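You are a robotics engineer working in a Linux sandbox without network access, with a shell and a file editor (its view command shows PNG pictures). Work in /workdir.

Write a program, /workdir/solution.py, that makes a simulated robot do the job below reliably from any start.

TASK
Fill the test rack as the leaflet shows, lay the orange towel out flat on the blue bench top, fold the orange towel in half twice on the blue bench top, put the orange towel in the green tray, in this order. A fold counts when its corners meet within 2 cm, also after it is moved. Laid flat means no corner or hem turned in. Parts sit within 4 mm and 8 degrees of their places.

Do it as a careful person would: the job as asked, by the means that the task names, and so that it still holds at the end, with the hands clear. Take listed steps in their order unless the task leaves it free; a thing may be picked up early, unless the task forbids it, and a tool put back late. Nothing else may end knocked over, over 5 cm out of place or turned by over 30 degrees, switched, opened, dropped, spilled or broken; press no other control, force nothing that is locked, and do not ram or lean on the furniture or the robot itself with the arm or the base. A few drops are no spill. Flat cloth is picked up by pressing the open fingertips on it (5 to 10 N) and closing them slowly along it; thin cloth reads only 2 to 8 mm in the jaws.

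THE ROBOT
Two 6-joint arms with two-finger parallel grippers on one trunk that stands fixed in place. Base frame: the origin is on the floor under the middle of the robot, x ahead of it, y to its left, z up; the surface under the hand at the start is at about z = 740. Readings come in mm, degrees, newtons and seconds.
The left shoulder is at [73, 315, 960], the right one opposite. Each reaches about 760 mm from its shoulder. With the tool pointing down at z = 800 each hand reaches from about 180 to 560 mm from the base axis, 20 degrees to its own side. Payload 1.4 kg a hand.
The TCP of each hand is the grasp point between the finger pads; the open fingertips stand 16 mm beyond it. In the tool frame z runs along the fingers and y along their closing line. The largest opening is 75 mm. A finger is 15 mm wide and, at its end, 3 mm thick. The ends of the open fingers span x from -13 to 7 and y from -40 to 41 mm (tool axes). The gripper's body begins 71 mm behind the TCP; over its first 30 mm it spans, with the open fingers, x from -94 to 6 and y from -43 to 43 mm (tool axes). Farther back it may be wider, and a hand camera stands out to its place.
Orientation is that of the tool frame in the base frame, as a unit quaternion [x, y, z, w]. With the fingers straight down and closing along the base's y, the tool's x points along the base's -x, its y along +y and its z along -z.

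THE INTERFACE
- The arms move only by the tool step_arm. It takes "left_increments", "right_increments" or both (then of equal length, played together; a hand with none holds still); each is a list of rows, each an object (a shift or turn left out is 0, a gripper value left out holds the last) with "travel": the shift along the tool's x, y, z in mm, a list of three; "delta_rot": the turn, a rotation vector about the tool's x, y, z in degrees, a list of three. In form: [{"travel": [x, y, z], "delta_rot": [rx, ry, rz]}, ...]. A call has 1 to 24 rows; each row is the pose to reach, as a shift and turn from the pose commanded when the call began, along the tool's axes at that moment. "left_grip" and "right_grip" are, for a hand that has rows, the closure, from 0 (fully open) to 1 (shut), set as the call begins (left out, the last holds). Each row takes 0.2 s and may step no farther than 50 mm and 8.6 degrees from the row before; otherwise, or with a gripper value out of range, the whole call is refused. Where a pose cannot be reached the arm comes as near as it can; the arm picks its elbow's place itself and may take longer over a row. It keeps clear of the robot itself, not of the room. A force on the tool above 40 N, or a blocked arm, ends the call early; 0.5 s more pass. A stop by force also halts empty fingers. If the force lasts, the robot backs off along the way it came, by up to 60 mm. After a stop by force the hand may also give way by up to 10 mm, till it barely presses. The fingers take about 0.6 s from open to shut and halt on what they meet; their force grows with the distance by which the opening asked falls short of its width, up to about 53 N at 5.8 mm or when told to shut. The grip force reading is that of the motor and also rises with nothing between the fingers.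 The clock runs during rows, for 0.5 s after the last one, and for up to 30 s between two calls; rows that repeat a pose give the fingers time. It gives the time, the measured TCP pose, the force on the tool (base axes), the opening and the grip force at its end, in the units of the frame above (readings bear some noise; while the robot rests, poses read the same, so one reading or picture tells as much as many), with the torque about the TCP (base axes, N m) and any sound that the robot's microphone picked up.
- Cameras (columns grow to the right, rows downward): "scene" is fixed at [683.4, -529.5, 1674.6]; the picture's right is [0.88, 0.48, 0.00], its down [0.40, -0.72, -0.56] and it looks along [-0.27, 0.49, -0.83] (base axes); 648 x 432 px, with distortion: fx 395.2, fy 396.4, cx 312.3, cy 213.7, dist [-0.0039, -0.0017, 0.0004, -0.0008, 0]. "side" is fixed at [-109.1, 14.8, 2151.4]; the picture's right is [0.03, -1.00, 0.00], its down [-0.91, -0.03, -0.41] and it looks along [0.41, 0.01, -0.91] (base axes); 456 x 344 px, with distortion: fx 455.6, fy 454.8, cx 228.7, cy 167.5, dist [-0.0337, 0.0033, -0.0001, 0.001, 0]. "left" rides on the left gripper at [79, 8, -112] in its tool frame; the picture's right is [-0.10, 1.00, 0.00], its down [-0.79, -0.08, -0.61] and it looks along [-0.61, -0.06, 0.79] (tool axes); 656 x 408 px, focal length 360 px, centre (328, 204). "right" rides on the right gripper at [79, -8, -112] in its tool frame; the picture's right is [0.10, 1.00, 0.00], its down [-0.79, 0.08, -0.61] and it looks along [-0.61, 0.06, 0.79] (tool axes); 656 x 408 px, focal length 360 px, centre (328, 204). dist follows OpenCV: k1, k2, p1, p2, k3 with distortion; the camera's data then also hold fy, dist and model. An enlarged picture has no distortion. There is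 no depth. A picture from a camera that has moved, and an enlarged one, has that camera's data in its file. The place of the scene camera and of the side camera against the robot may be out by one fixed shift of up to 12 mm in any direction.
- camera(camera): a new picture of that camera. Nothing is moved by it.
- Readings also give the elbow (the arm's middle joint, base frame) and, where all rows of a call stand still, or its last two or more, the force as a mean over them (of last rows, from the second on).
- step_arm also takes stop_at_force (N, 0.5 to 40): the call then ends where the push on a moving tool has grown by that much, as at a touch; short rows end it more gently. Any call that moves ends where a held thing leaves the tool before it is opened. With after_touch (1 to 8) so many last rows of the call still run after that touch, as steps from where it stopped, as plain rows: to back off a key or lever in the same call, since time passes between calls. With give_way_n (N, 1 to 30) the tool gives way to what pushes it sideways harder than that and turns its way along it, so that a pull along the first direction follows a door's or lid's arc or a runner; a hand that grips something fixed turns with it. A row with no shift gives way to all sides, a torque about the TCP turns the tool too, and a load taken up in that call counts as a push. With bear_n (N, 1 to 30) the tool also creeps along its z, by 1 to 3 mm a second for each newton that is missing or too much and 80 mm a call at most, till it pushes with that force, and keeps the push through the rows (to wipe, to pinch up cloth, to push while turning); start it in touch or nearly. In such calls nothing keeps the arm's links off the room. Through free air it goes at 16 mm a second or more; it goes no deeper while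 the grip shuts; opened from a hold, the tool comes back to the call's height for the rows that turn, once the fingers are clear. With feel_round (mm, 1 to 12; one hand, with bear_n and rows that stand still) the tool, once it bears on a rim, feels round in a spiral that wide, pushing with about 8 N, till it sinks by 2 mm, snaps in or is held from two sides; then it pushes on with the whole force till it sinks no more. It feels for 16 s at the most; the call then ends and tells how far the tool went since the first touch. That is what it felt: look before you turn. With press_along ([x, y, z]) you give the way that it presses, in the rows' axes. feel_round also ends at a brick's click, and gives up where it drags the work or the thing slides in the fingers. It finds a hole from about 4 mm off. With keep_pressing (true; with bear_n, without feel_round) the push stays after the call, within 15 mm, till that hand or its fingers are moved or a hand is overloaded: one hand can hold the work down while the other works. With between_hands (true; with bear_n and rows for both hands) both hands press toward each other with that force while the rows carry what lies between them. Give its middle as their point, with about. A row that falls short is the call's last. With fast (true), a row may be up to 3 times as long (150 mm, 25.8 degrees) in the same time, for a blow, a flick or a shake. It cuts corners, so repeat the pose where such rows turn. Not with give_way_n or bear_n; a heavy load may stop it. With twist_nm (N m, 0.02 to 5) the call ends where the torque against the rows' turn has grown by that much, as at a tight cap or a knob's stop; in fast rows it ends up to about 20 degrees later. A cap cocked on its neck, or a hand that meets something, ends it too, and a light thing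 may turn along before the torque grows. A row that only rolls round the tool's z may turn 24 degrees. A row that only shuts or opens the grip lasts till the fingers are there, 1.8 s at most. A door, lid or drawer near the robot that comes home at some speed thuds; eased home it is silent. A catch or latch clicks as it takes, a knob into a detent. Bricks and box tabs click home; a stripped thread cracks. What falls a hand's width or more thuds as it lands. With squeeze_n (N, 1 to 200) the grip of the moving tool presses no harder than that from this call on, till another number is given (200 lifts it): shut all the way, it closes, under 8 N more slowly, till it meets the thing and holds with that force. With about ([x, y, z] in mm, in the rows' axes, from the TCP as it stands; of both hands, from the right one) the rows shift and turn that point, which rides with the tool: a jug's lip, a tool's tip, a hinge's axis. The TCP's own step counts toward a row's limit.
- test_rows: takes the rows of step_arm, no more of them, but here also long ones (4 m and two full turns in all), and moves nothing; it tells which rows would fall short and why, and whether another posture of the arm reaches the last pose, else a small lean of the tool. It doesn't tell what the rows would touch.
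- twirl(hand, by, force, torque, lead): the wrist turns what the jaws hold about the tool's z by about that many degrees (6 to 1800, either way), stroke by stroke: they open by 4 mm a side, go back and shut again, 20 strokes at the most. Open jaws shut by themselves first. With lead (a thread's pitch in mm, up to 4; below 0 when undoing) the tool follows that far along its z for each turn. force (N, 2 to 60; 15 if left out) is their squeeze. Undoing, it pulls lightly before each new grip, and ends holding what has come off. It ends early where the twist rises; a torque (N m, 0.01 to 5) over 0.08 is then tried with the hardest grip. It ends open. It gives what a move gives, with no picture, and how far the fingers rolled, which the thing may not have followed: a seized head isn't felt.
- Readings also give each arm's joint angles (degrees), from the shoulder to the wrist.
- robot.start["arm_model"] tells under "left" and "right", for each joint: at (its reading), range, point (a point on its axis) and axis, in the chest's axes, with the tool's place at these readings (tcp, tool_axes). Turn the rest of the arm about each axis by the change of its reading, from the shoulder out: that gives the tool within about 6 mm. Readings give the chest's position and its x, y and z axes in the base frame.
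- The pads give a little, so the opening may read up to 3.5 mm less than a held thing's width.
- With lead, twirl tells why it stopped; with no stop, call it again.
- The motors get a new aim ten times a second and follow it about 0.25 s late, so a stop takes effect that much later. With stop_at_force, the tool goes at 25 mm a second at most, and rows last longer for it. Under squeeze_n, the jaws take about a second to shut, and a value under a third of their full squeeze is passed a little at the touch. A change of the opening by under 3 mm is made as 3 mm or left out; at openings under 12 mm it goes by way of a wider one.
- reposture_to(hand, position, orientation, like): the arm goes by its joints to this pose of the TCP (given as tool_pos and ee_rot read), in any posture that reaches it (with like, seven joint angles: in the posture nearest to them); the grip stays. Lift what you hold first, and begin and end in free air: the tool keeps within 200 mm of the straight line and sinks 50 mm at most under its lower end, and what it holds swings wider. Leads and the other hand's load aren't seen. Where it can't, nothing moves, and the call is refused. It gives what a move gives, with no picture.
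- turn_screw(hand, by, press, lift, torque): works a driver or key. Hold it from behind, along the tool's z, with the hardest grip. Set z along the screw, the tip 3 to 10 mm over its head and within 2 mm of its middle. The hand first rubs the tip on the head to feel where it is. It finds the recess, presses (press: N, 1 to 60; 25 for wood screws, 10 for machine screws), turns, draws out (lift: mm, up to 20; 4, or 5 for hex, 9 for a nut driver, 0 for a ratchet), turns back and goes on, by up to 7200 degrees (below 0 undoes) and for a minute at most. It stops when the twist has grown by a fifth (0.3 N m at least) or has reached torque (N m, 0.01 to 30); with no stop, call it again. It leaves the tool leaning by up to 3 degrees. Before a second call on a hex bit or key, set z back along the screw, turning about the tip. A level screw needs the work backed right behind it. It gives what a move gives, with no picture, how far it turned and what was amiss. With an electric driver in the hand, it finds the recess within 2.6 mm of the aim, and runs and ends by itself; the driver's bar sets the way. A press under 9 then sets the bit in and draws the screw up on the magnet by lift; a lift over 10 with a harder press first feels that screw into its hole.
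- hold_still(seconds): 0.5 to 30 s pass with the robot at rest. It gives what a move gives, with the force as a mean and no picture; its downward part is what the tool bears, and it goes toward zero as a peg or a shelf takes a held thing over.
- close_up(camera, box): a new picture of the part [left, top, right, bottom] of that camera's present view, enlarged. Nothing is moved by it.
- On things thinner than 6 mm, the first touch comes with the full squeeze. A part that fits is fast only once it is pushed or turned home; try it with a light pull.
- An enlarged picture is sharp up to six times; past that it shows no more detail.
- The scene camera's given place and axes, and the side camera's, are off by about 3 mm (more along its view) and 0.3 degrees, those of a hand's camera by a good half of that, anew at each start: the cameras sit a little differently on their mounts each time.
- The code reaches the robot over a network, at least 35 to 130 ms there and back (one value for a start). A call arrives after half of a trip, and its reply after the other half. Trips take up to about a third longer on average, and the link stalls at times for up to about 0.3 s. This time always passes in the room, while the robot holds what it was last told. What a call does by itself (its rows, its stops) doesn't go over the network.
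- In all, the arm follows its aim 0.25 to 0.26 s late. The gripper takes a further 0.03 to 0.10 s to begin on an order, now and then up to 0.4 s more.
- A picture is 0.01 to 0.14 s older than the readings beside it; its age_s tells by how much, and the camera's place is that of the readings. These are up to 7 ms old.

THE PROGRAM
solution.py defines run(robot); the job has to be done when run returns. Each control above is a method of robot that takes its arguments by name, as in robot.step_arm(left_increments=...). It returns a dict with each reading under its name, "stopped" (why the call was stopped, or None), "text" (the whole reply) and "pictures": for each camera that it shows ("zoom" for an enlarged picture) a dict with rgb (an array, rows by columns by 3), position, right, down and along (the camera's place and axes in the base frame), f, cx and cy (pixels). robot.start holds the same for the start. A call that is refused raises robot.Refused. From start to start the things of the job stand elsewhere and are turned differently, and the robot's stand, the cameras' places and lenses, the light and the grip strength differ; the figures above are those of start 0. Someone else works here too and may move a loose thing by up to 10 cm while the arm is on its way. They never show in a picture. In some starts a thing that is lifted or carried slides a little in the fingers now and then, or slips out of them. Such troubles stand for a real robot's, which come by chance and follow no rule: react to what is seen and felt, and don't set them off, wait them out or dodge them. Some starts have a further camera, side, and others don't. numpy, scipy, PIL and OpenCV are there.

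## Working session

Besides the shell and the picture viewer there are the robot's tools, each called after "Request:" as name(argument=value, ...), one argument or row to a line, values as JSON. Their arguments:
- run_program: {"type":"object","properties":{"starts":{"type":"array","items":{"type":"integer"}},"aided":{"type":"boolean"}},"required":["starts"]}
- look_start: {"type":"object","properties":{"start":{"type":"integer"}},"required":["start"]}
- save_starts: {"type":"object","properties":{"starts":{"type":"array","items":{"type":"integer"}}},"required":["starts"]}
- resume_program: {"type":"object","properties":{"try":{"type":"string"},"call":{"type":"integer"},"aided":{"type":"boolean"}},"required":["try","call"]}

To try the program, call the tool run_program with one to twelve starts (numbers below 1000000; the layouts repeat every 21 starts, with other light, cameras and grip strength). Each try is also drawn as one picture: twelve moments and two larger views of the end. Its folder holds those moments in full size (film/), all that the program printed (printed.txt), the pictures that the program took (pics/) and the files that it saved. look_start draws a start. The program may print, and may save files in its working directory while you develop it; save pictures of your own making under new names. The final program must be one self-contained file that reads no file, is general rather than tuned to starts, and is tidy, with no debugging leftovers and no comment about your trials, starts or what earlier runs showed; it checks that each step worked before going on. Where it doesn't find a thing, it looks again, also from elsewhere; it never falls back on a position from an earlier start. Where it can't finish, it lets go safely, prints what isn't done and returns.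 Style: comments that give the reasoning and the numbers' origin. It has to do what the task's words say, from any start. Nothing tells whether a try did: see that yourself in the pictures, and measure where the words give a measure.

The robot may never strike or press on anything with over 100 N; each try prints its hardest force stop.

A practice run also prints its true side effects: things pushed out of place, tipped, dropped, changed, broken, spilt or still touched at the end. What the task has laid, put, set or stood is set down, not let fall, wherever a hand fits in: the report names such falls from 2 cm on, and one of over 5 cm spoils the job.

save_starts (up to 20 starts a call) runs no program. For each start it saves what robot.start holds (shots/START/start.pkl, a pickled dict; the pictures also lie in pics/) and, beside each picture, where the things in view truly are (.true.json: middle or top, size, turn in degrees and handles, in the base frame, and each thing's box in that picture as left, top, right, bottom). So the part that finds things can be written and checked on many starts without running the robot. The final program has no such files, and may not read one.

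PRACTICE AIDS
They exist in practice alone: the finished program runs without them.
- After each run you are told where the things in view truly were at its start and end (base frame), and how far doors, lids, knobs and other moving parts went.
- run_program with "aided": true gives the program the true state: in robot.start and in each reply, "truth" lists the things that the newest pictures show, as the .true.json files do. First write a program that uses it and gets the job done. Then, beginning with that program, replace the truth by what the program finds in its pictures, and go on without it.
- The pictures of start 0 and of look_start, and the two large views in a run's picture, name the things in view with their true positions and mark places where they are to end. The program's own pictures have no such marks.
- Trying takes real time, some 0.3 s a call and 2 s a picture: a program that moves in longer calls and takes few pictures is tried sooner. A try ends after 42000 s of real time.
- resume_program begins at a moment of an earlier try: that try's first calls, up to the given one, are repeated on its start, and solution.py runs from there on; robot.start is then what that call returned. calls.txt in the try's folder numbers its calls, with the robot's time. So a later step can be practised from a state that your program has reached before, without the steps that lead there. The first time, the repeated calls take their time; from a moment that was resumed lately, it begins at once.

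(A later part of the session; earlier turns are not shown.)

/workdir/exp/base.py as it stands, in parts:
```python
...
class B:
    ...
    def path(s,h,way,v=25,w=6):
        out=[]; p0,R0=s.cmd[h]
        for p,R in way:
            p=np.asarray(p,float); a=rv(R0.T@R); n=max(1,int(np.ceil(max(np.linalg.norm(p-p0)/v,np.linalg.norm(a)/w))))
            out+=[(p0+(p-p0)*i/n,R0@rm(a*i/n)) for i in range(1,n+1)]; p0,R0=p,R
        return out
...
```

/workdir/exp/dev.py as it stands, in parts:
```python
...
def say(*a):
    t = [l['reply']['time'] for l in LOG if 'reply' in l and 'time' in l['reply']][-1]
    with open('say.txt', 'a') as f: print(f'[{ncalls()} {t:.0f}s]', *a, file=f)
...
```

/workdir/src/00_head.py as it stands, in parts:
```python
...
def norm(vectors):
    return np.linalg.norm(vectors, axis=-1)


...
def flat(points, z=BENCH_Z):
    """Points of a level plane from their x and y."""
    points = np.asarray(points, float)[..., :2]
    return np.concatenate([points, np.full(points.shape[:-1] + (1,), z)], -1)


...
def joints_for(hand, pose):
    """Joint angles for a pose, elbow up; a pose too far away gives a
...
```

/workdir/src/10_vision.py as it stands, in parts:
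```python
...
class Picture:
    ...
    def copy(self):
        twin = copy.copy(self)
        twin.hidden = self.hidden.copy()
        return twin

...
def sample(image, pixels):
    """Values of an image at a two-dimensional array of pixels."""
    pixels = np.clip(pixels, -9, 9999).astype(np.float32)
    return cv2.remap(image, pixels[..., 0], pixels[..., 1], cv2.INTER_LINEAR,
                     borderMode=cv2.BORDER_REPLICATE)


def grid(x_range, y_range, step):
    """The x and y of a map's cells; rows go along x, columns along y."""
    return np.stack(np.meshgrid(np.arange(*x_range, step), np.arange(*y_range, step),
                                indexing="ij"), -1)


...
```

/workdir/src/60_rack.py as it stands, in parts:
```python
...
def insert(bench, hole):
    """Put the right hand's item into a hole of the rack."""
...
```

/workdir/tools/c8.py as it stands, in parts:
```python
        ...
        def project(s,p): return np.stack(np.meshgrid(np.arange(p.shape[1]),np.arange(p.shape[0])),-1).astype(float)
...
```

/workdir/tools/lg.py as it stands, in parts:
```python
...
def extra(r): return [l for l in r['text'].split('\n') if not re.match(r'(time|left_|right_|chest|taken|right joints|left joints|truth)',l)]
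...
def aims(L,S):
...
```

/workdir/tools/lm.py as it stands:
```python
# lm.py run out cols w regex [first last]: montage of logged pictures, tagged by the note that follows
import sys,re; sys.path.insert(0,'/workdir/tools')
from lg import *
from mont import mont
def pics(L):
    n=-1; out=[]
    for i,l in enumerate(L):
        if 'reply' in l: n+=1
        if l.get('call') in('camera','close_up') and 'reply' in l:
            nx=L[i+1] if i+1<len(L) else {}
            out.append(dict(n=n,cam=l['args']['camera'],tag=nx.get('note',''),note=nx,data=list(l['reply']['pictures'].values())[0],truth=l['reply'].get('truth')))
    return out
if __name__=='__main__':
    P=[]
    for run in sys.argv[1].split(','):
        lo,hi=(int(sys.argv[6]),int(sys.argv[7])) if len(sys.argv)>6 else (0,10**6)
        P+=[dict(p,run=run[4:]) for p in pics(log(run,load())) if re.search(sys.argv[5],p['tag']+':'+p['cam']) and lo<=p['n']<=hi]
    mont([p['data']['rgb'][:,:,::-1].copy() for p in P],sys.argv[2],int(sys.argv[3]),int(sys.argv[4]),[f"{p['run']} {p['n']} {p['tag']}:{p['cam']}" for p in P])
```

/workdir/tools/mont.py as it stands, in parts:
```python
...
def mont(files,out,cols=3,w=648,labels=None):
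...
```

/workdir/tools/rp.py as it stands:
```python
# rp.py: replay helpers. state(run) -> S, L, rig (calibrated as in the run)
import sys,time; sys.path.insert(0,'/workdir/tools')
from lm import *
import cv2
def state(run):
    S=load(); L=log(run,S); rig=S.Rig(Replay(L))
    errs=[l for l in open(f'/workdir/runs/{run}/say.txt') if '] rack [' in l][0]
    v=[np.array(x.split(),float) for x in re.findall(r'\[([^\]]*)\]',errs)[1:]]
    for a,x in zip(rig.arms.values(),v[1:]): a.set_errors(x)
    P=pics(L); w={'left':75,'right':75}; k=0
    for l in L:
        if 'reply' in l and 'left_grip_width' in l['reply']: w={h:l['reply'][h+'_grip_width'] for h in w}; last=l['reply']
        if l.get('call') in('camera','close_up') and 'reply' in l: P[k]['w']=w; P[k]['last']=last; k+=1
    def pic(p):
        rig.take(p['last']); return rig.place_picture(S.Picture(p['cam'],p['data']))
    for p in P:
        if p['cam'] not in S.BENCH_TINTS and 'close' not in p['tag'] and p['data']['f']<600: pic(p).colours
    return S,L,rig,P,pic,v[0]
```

```bash
cd /workdir && stat -c '%y %n' runs/011_start*/say.txt exp/t2.py | cut -c12-19,36- | tr '\n' ' '; echo; for s in 0 1 2 3 7 9 11 13 15 18 19; do echo -n "$s:"; grep -o 'wall [0-9]*' runs/011_start$s/say.txt | tail -1 | tr '\n' ' '; done; echo; cat > tools/d5.py <<'E'
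import sys; sys.path.insert(0,'/workdir/tools')
from rp import *
ims=[];lab=[]
def top(S,q,c,h=260,v=300,k=1.5):
    G=S.grid((c[0]-h,c[0]+h),(c[1]-v,c[1]+v),k)[::-1,::-1]
    return S.sample(q.rgb,q.project(S.flat(G,745)))[:,:,::-1].copy()
for s in sys.argv[1].split(','):
    run='011_start'+s; S,L,rig,P,pic,_=state(run); T=open(f'runs/{run}/say.txt').read()
    c=np.array(re.findall(r'place \[([^\]]*)\]',T)[0].split(),float)
    for n in re.findall(r'\[(\d+) \d+s\] tips',T):
        n=int(n); a=[p for p in P if p['n']<=n and p['cam']=='left'][-1]
        b=[p for p in P if p['n']>n and p['tag']=='snap-flat']
        if not b: continue
        ims+=[top(S,pic(a),c+[0,20,0],190),top(S,pic(b[0]),c+[0,20,0],190)]; lab+=[f'{s} {n}',f'-> {b[0]["n"]}']
mont(ims,'v/p.png',6,300,lab)
E
python3 tools/d5.py 0,1,2,3,7,9,11,13,15,19
```

```text
15:37:54 runs/011_start0/say.txt 15:03:33 runs/011_start1/say.txt 15:38:48 runs/011_start11/say.txt 15:38:59 runs/011_start13/say.txt 15:37:41 runs/011_start15/say.txt 14:57:57 runs/011_start18/say.txt 15:05:19 runs/011_start19/say.txt 15:48:43 runs/011_start2/say.txt 15:24:40 runs/011_start3/say.txt 14:49:16 runs/011_start5/say.txt 15:37:45 runs/011_start7/say.txt 15:34:33 runs/011_start9/say.txt 14:39:48 exp/t2.py 
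0:wall 3368 1:wall 1275 2:wall 4017 3:wall 2484 7:wall 3320 9:wall 3132 11:wall 3392 13:wall 3429 15:wall 3323 18:wall 856 19:wall 1324 
```

View /workdir/v/p.png

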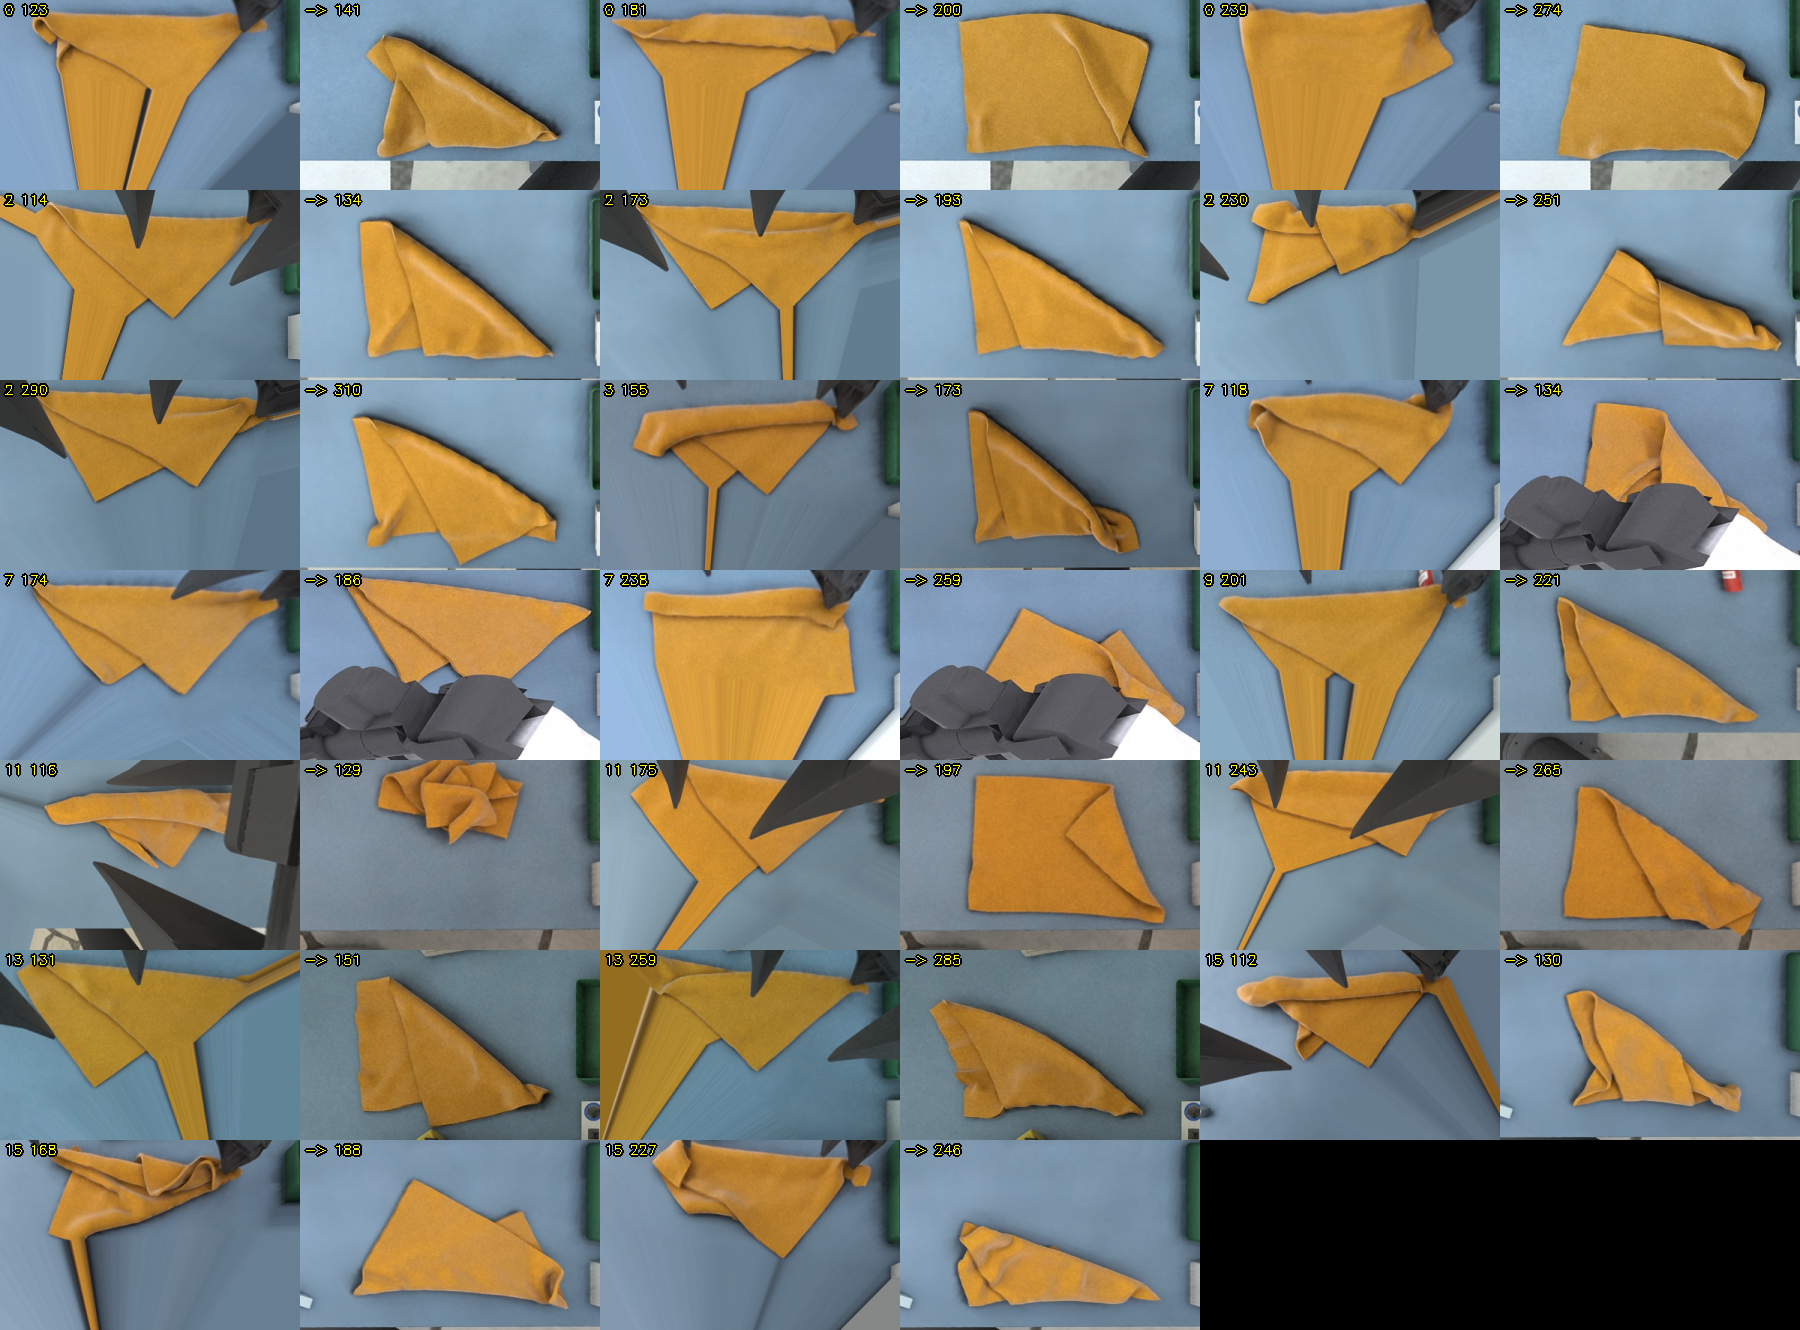

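```bash
cd /workdir
cat > tools/d6.py <<'E'
import sys; sys.path.insert(0,'/workdir/tools')
from rp import *
for s in sys.argv[2].split(','):
    run=sys.argv[1]+'_start'+s; S,L,rig,P,pic,_=state(run); T=open(f'runs/{run}/say.txt').read().split('\n')
    n=-1
    for l,aim,rows in aims(L,S):
        if 'reply' in l: n+=1
        if 'reply' in l and ('out of reach' in l['reply']['text'] or l['reply']['stopped']):
            print(run,n,l['call'],[e[:230] for e in extra(l['reply'])][:1],{h:(np.int32(r[-1][0]).tolist(),np.int32(S.joints_for(h,r[-1])).tolist()) for h,r in rows.items()})
    for i,t in enumerate(T):
        if 'TROUBLE' in t and 'early' not in t: print(s,T[i-1][:110],'|',t[:80])
E
python3 tools/d6.py 011 1,3,7,9,11,13,15,18,19 | cut -c1-420; for s in 1 3 18 19 9 11 13 15; do grep -h 'place\|\] pinch' runs/011_start$s/say.txt | head -3 | cut -c1-110; done
```

```text
1 [72 144s] place [495.  30. 740.] DROP 14 first 1 shake True | [76 149s] TROUBLE the left hand can't get at the towel's corner
1 [86 162s] RECT flat [683.8 339.8] -13 [194.7 229.2] fill 0.706 (array([126.7,  81.5, 218.7, 109.5]), np.False_ | [86 162s] TROUBLE the left hand can't get at the towel's corner
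1 [108 206s] snap laid [[487, 203, 742], [461, 121, 744], [414, 367, 743], [458, 296, 743]] 0.35 w [5.6, 75.0] w | [115 218s] TROUBLE the towel's corner is not where it was
1 [150 291s] snap laid [[471, 373, 755], [510, 358, 743], [499, 186, 743], [428, 161, 756]] 0.29 w [3.4, 75.0] w | [157 305s] TROUBLE the towel's corner is not where it was
011_start3 99 step_arm ["right hand out of reach, approached as far as the arm can: row 1 (row 1: the arm can't take that pose from this posture; short by 0.0 mm and 4.0 degrees)"] {'right': ([459, 91, 728], [39, 74, 44, 47, 29, 66])}
011_start3 218 step_arm ['left hand out of reach, approached as far as the arm can: row 6 (row 6: the arm would meet the other arm; short by 15.0 mm and 3.0 degrees)'] {'left': ([355, -25, 835], [-53, 35, 92, 38, 29, 61])}
011_start3 219 step_arm ['right hand out of reach, approached as far as the arm can: row 1 (row 1: the arm would meet the other arm; short by 2.0 mm and 6.0 degrees)'] {'right': ([514, -97, 803], [21, 65, 44, 64, 1, -21])}
011_start7 179 step_arm ['stopped in row 5 (left hand): the held thing left the tool; the commanded pose is now the measured one'] {'left': ([459, 172, 788], [-16, 47, 80, 46, -1, 10])}
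011_start7 196 step_arm ['stopped in row 5 (left hand): the held thing left the tool; the commanded pose is now the measured one'] {'left': ([440, 185, 786], [-15, 43, 88, 43, -1, 2])}
011_start9 67 step_arm ['left hand out of reach, approached as far as the arm can: row 13 (row 13: joint 4 at its end (1 is at the shoulder); short by 12.0 mm and 2.0 degrees)'] {'left': ([516, 187, 871], [-13, 72, 14, 92, 0, 0])}
011_start9 108 step_arm ["left hand out of reach, approached as far as the arm can: row 1 (row 1: the arm can't take that pose from this posture; short by 0.0 mm and 3.0 degrees)"] {'left': ([582, 233, 788], [-10, 67, 43, 59, 0, -48])}
011_start9 156 step_arm ["left hand out of reach, approached as far as the arm can: row 1 (row 1: the arm can't take that pose from this posture; short by 0.0 mm and 3.0 degrees)"] {'left': ([582, 302, 788], [-3, 67, 42, 61, 0, -56])}
011_start9 254 step_arm ["left hand out of reach, approached as far as the arm can: row 1 (row 1: the arm can't take that pose from this posture; short by 0.0 mm and 3.0 degrees)"] {'left': ([582, 321, 786], [-1, 67, 43, 61, 0, -57])}
011_start11 122 step_arm ['stopped in row 10 (right hand): the held thing left the tool; the commanded pose is now the measured one'] {'left': ([578, 179, 1052], [-15, 41, 36, 65, 0, -28]), 'right': ([577, -119, 1048], [21, 39, 43, 56, -1, 23])}
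011_start13 76 step_arm ["left hand out of reach, approached as far as the arm can: row 1 (row 1: the arm would meet the robot's body; short by 31.0 mm and 1.0 degrees)"] {'left': ([187, 233, 780], [-6, -10, 166, 21, -2, 94])}
13 [169 354s] snap laid [[339, 596, 780], [303, 248, 743], [381, 239, 778], [345, 440, 743]] 0.45 w [4.5, 59.7] w | [176 366s] TROUBLE the towel's corner is not where it was
13 [200 415s] snap laid [[346, 593, 793], [317, 314, 743], [463, 194, 760], [334, 502, 743]] 0.44 w [6.9, 74.7] w | [207 427s] TROUBLE the towel's corner is not where it was
011_start18 112 step_arm ['left hand out of reach, approached as far as the arm can: row 13 (row 13: the arm would meet the other arm; short by 8.0 mm and 0.0 degrees)'] {'left': ([328, 38, 832], [-56, 22, 116, 26, 40, 66])}
011_start18 113 step_arm ['right hand out of reach, approached as far as the arm can: row 1 (row 1: the arm would meet the other arm; short by 8.0 mm and 7.0 degrees)'] {'right': ([516, 15, 789], [31, 71, 35, 56, 2, -30])}
011_start19 150 step_arm ['left hand out of reach, approached as far as the arm can: row 10 (row 10: the arm would meet the other arm; short by 7.0 mm and 2.0 degrees)'] {'left': ([427, 0, 859], [-33, 53, 55, 69, -2, 65])}
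011_start19 151 step_arm ['right hand out of reach, approached as far as the arm can: row 1 (row 1: the arm would meet the other arm; short by 17.0 mm and 6.0 degrees)'] {'right': ([520, -93, 791], [22, 68, 39, 65, 0, -23])}
19 [96 200s] snap laid [[367, 225, 748], [404, 366, 743], [396, 436, 792], [479, 177, 743]] 0.38 w [7.0, 75.1] wa | [103 213s] TROUBLE the towel's corner is not where it was
[72 144s] place [495.  30. 740.] DROP 14 first 1 shake True
[102 189s] pinch left corner 0 117 inset 42 open 72 in -4 yaw -4 lean 24 w 5.9 True
[143 272s] pinch left corner 1 5 inset 44 open 56 in 82 yaw -98 lean 0 w 3.7 True
[74 152s] place [395.  80. 740.] DROP 14 first 0 shake False
[83 169s] pinch left corner 3 29 inset 42 open 72 in -52 yaw -52 lean 0 w 4.2 True
[119 249s] pinch left corner 3 6 inset 44 open 56 in -71 yaw 109 lean 0 w 2.9 True
[74 145s] place [400. 130. 740.] DROP 14 first 1 shake True
[83 160s] pinch left corner 2 4 inset 42 open 72 in 86 yaw 86 lean 0 w 10.5 True
[99 199s] pinch right corner 3 50 inset 34 open 56 in 113 yaw 53 lean 40 w 5.7 True
[81 167s] place [450.  80. 740.] DROP 2 first 1 shake False
[90 182s] pinch left corner 2 3 inset 44 open 56 in 74 yaw 64 lean 32 w 8.1 True
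[121 248s] pinch left corner 3 64 inset 34 open 56 in 106 yaw -74 lean 0 w 4.1 True
[77 149s] place [460.  85. 740.] DROP 2 first 1 shake True
[86 165s] pinch left corner 1 54 inset 34 open 56 in 142 yaw -38 lean 40 w 7.1 True
[101 201s] pinch right corner 3 8 inset 34 open 56 in 85 yaw 85 lean 40 w 3.4 True
[72 148s] place [405.  30. 740.] DROP 2 first 0 shake True
[81 166s] pinch left corner 3 45 inset 34 open 56 in -51 yaw 129 lean 0 w 8.6 True
[98 211s] pinch right corner 1 19 inset 24 open 40 in 52 yaw 52 lean 0 w 40.0 False
[78 174s] place [395. 225. 740.] DROP 2 first 0 shake False
[100 210s] pinch left corner 3 34 inset 34 open 40 in -48 yaw -48 lean 0 w 3.0 True
[116 246s] pinch right corner 1 8 inset 24 open 40 in 114 yaw 84 lean 40 w 3.6 True
[73 159s] place [395.  90. 740.] DROP 14 first 0 shake False
[82 177s] pinch left corner 3 42 inset 44 open 56 in -65 yaw 115 lean 0 w 7.6 True
[98 217s] pinch right corner 1 9 inset 44 open 56 in 106 yaw 106 lean 16 w 3.6 True
```

```bash
cd /workdir && cat > tools/d7.py <<'E'
import sys; sys.path.insert(0,'/workdir/tools')
from rp import *
for s,ns in (('3',(97,98,99,100,218)),('9',(67,106,107,108,109)),('7',(177,178,179)),('19',(150,))):
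    run='011_start'+s; S,L,rig,P,pic,_=state(run); n=-1
    for l,aim,rows in aims(L,S):
        if 'reply' in l: n+=1
        if 'reply' in l and n in ns and l['call']=='step_arm':
            r=l['reply']
            for h,ro in rows.items(): print(s,n,'t',r['time'],h,len(ro)-1,'cmd',np.int32(ro[-1][0]),np.int32(S.joints_for(h,ro[-1])),'read',np.int32(r[h+'_tool_pos']),r[h+'_joint angles'],'w',r[h+'_grip_width'],{k:v for k,v in l['args'].items() if 'incr' not in k},[e[-150:] for e in extra(r)][:2])
E
python3 tools/d7.py | cut -c1-400; python3 - <<'E'
import sys; sys.path.insert(0,'/workdir/tools')
import re,glob,numpy as np
D=[]
for f in glob.glob('/workdir/runs/011_*/say.txt'):
    for m in re.findall(r'snap \w+ (\[\[.*\]\])',open(f).read()):
        c=np.array(eval(m)); D.append([np.linalg.norm(c[a]-c[b]) for a,b in [(0,1),(2,3),(1,2),(3,0),(0,2),(1,3)]])
D=np.array(D)
for k in (0,2,4): print(np.sort(D[:,k:k+2].ravel())[::-1][:14].round())
E
```

```text
3 97 t 200.1 right 13 cmd [459  91 728] [39 74 44 47 29 66] read [465  98 765] [39.5, 71.6, 0.0, 42.4, 50.3, 59.3, -66.5] w 40.0 {'right_grip': 0.4666666666666667} []
3 98 t 206.7 right 6 cmd [459  91 728] [39 74 44 47 29 66] read [468 103 765] [39.4, 71.3, 0.0, 43.3, 48.2, 58.7, -66.5] w 0.0 {'right_grip': 1.0, 'squeeze_n': 45} []
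3 99 t 208.7 right 1 cmd [459  91 728] [39 74 44 47 29 66] read [472 105 769] [39.3, 71.0, 0.0, 43.2, 47.4, 58.5, -66.4] w 39.9 {'right_grip': 0.4666666666666667} ["ht hand out of reach, approached as far as the arm can: row 1 (row 1: the arm can't take that pose from this posture; short by 0.0 mm and 4.0 degrees)"]
3 100 t 211.0 left 9 cmd [378 437 796] [ 20  36 100  43   0 -21] read [380 435 799] [-20.2, 35.2, 0.0, 101.0, 43.0, 89.8, -22.7] w 3.9 {} []
3 218 t 450.4 left 15 cmd [355 -25 835] [-53  35  92  38  29  61] read [ 358  -16 1026] [51.7, 30.9, 0.0, 54.9, 79.3, 115.5, 56.6] w 75.0 {'left_grip': 0.0} ['left hand out of reach, approached as far as the arm can: row 6 (row 6: the arm would meet the other arm; short by 15.0 mm and 3.0 degrees)']
9 67 t 126.5 left 19 cmd [516 187 871] [-13  72  14  92   0   0] read [522 238 881] [7.0, 66.6, 0.0, 24.1, 88.6, 89.0, 1.4] w 50.2 {'left_grip': 0.30666666666666664} ['left hand out of reach, approached as far as the arm can: row 13 (row 13: joint 4 at its end (1 is at the shoulder); short by 12.0 mm and 2.0 degrees)']
9 106 t 212.9 left 21 cmd [582 233 788] [-10  67  43  59   0 -48] read [574 226 782] [11.3, 68.9, 0.0, 41.7, 61.8, 88.8, -47.4] w 6.2 {} []
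9 106 t 212.9 right 21 cmd [574   0 770] [32 72 39 40 -1 25] read [567   7 779] [33.1, 71.4, 0.0, 39.8, 42.1, 90.1, -24.9] w 3.4 {} []
9 108 t 214.9 left 2 cmd [582 233 788] [-10  67  43  59   0 -48] read [574 224 781] [11.4, 69.1, 0.0, 41.3, 62.1, 88.5, -47.2] w 74.7 {'left_grip': 0.0, 'squeeze_n': 200} ["ft hand out of reach, approached as far as the arm can: row 1 (row 1: the arm can't take that pose from this posture; short by 0.0 mm and 3.0 degrees)"]
9 109 t 218.3 right 14 cmd [514   2 787] [ 30  71  35  58   1 -34] read [516   6 797] [31.1, 70.5, 0.0, 35.6, 58.5, 89.1, 32.7] w 3.1 {} []
7 177 t 383.6 left 13 cmd [446 176 738] [-16  53  83  41  -1  10] read [451 176 758] [15.7, 51.1, 0.0, 82.4, 44.4, 88.2, 9.7] w 39.9 {'left_grip': 0.4666666666666667} []
7 178 t 390.2 left 6 cmd [446 176 738] [-16  53  83  41  -1  10] read [451 176 758] [15.7, 51.1, 0.0, 82.5, 44.1, 88.2, 9.9] w 1.4 {'left_grip': 1.0, 'squeeze_n': 45} []
7 179 t 392.1 left 6 cmd [459 172 788] [-16  47  80  46  -1  10] read [451 176 770] [15.7, 49.8, 0.0, 81.9, 46.2, 88.1, 9.9] w 0.3 {} ['stopped in row 5 (left hand): the held thing left the tool; the commanded pose is now the measured one']
19 150 t 305.1 left 14 cmd [427   0 859] [-33  53  55  69  -2  65] read [428  13 876] [32.3, 48.9, 0.0, 58.9, 68.2, 87.3, 59.1] w 75.1 {'left_grip': 0.0} ['left hand out of reach, approached as far as the arm can: row 10 (row 10: the arm would meet the other arm; short by 7.0 mm and 2.0 degrees)']
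[398. 395. 393. 391. 390. 389. 388. 388. 388. 386. 385. 384. 384. 383.]
[272. 271. 271. 270. 270. 270. 269. 269. 268. 267. 267. 267. 267. 267.]
[506. 500. 500. 498. 498. 495. 495. 491. 491. 490. 489. 489. 488. 488.]
```

```bash
cd /workdir; ls; wc -l src/*.py exp/*.py
```

```text
__pycache__
build.sh
exp
pics
runs
shots
solution.py
src
start0
tools
v
   170 src/00_head.py
   257 src/10_vision.py
   277 src/20_motion.py
    66 src/30_calibrate.py
   149 src/40_items.py
   344 src/50_bench.py
   273 src/60_rack.py
   258 src/70_cloth.py
    64 src/80_towel.py
     6 src/90_run.py
    75 exp/base.py
    67 exp/dev.py
    41 exp/e1.py
    21 exp/e2.py
    54 exp/e3.py
    17 exp/e4.py
    58 exp/rackfit.py
    11 exp/t1.py
   100 exp/t2.py
    46 exp/tw.py
  2354 total
```

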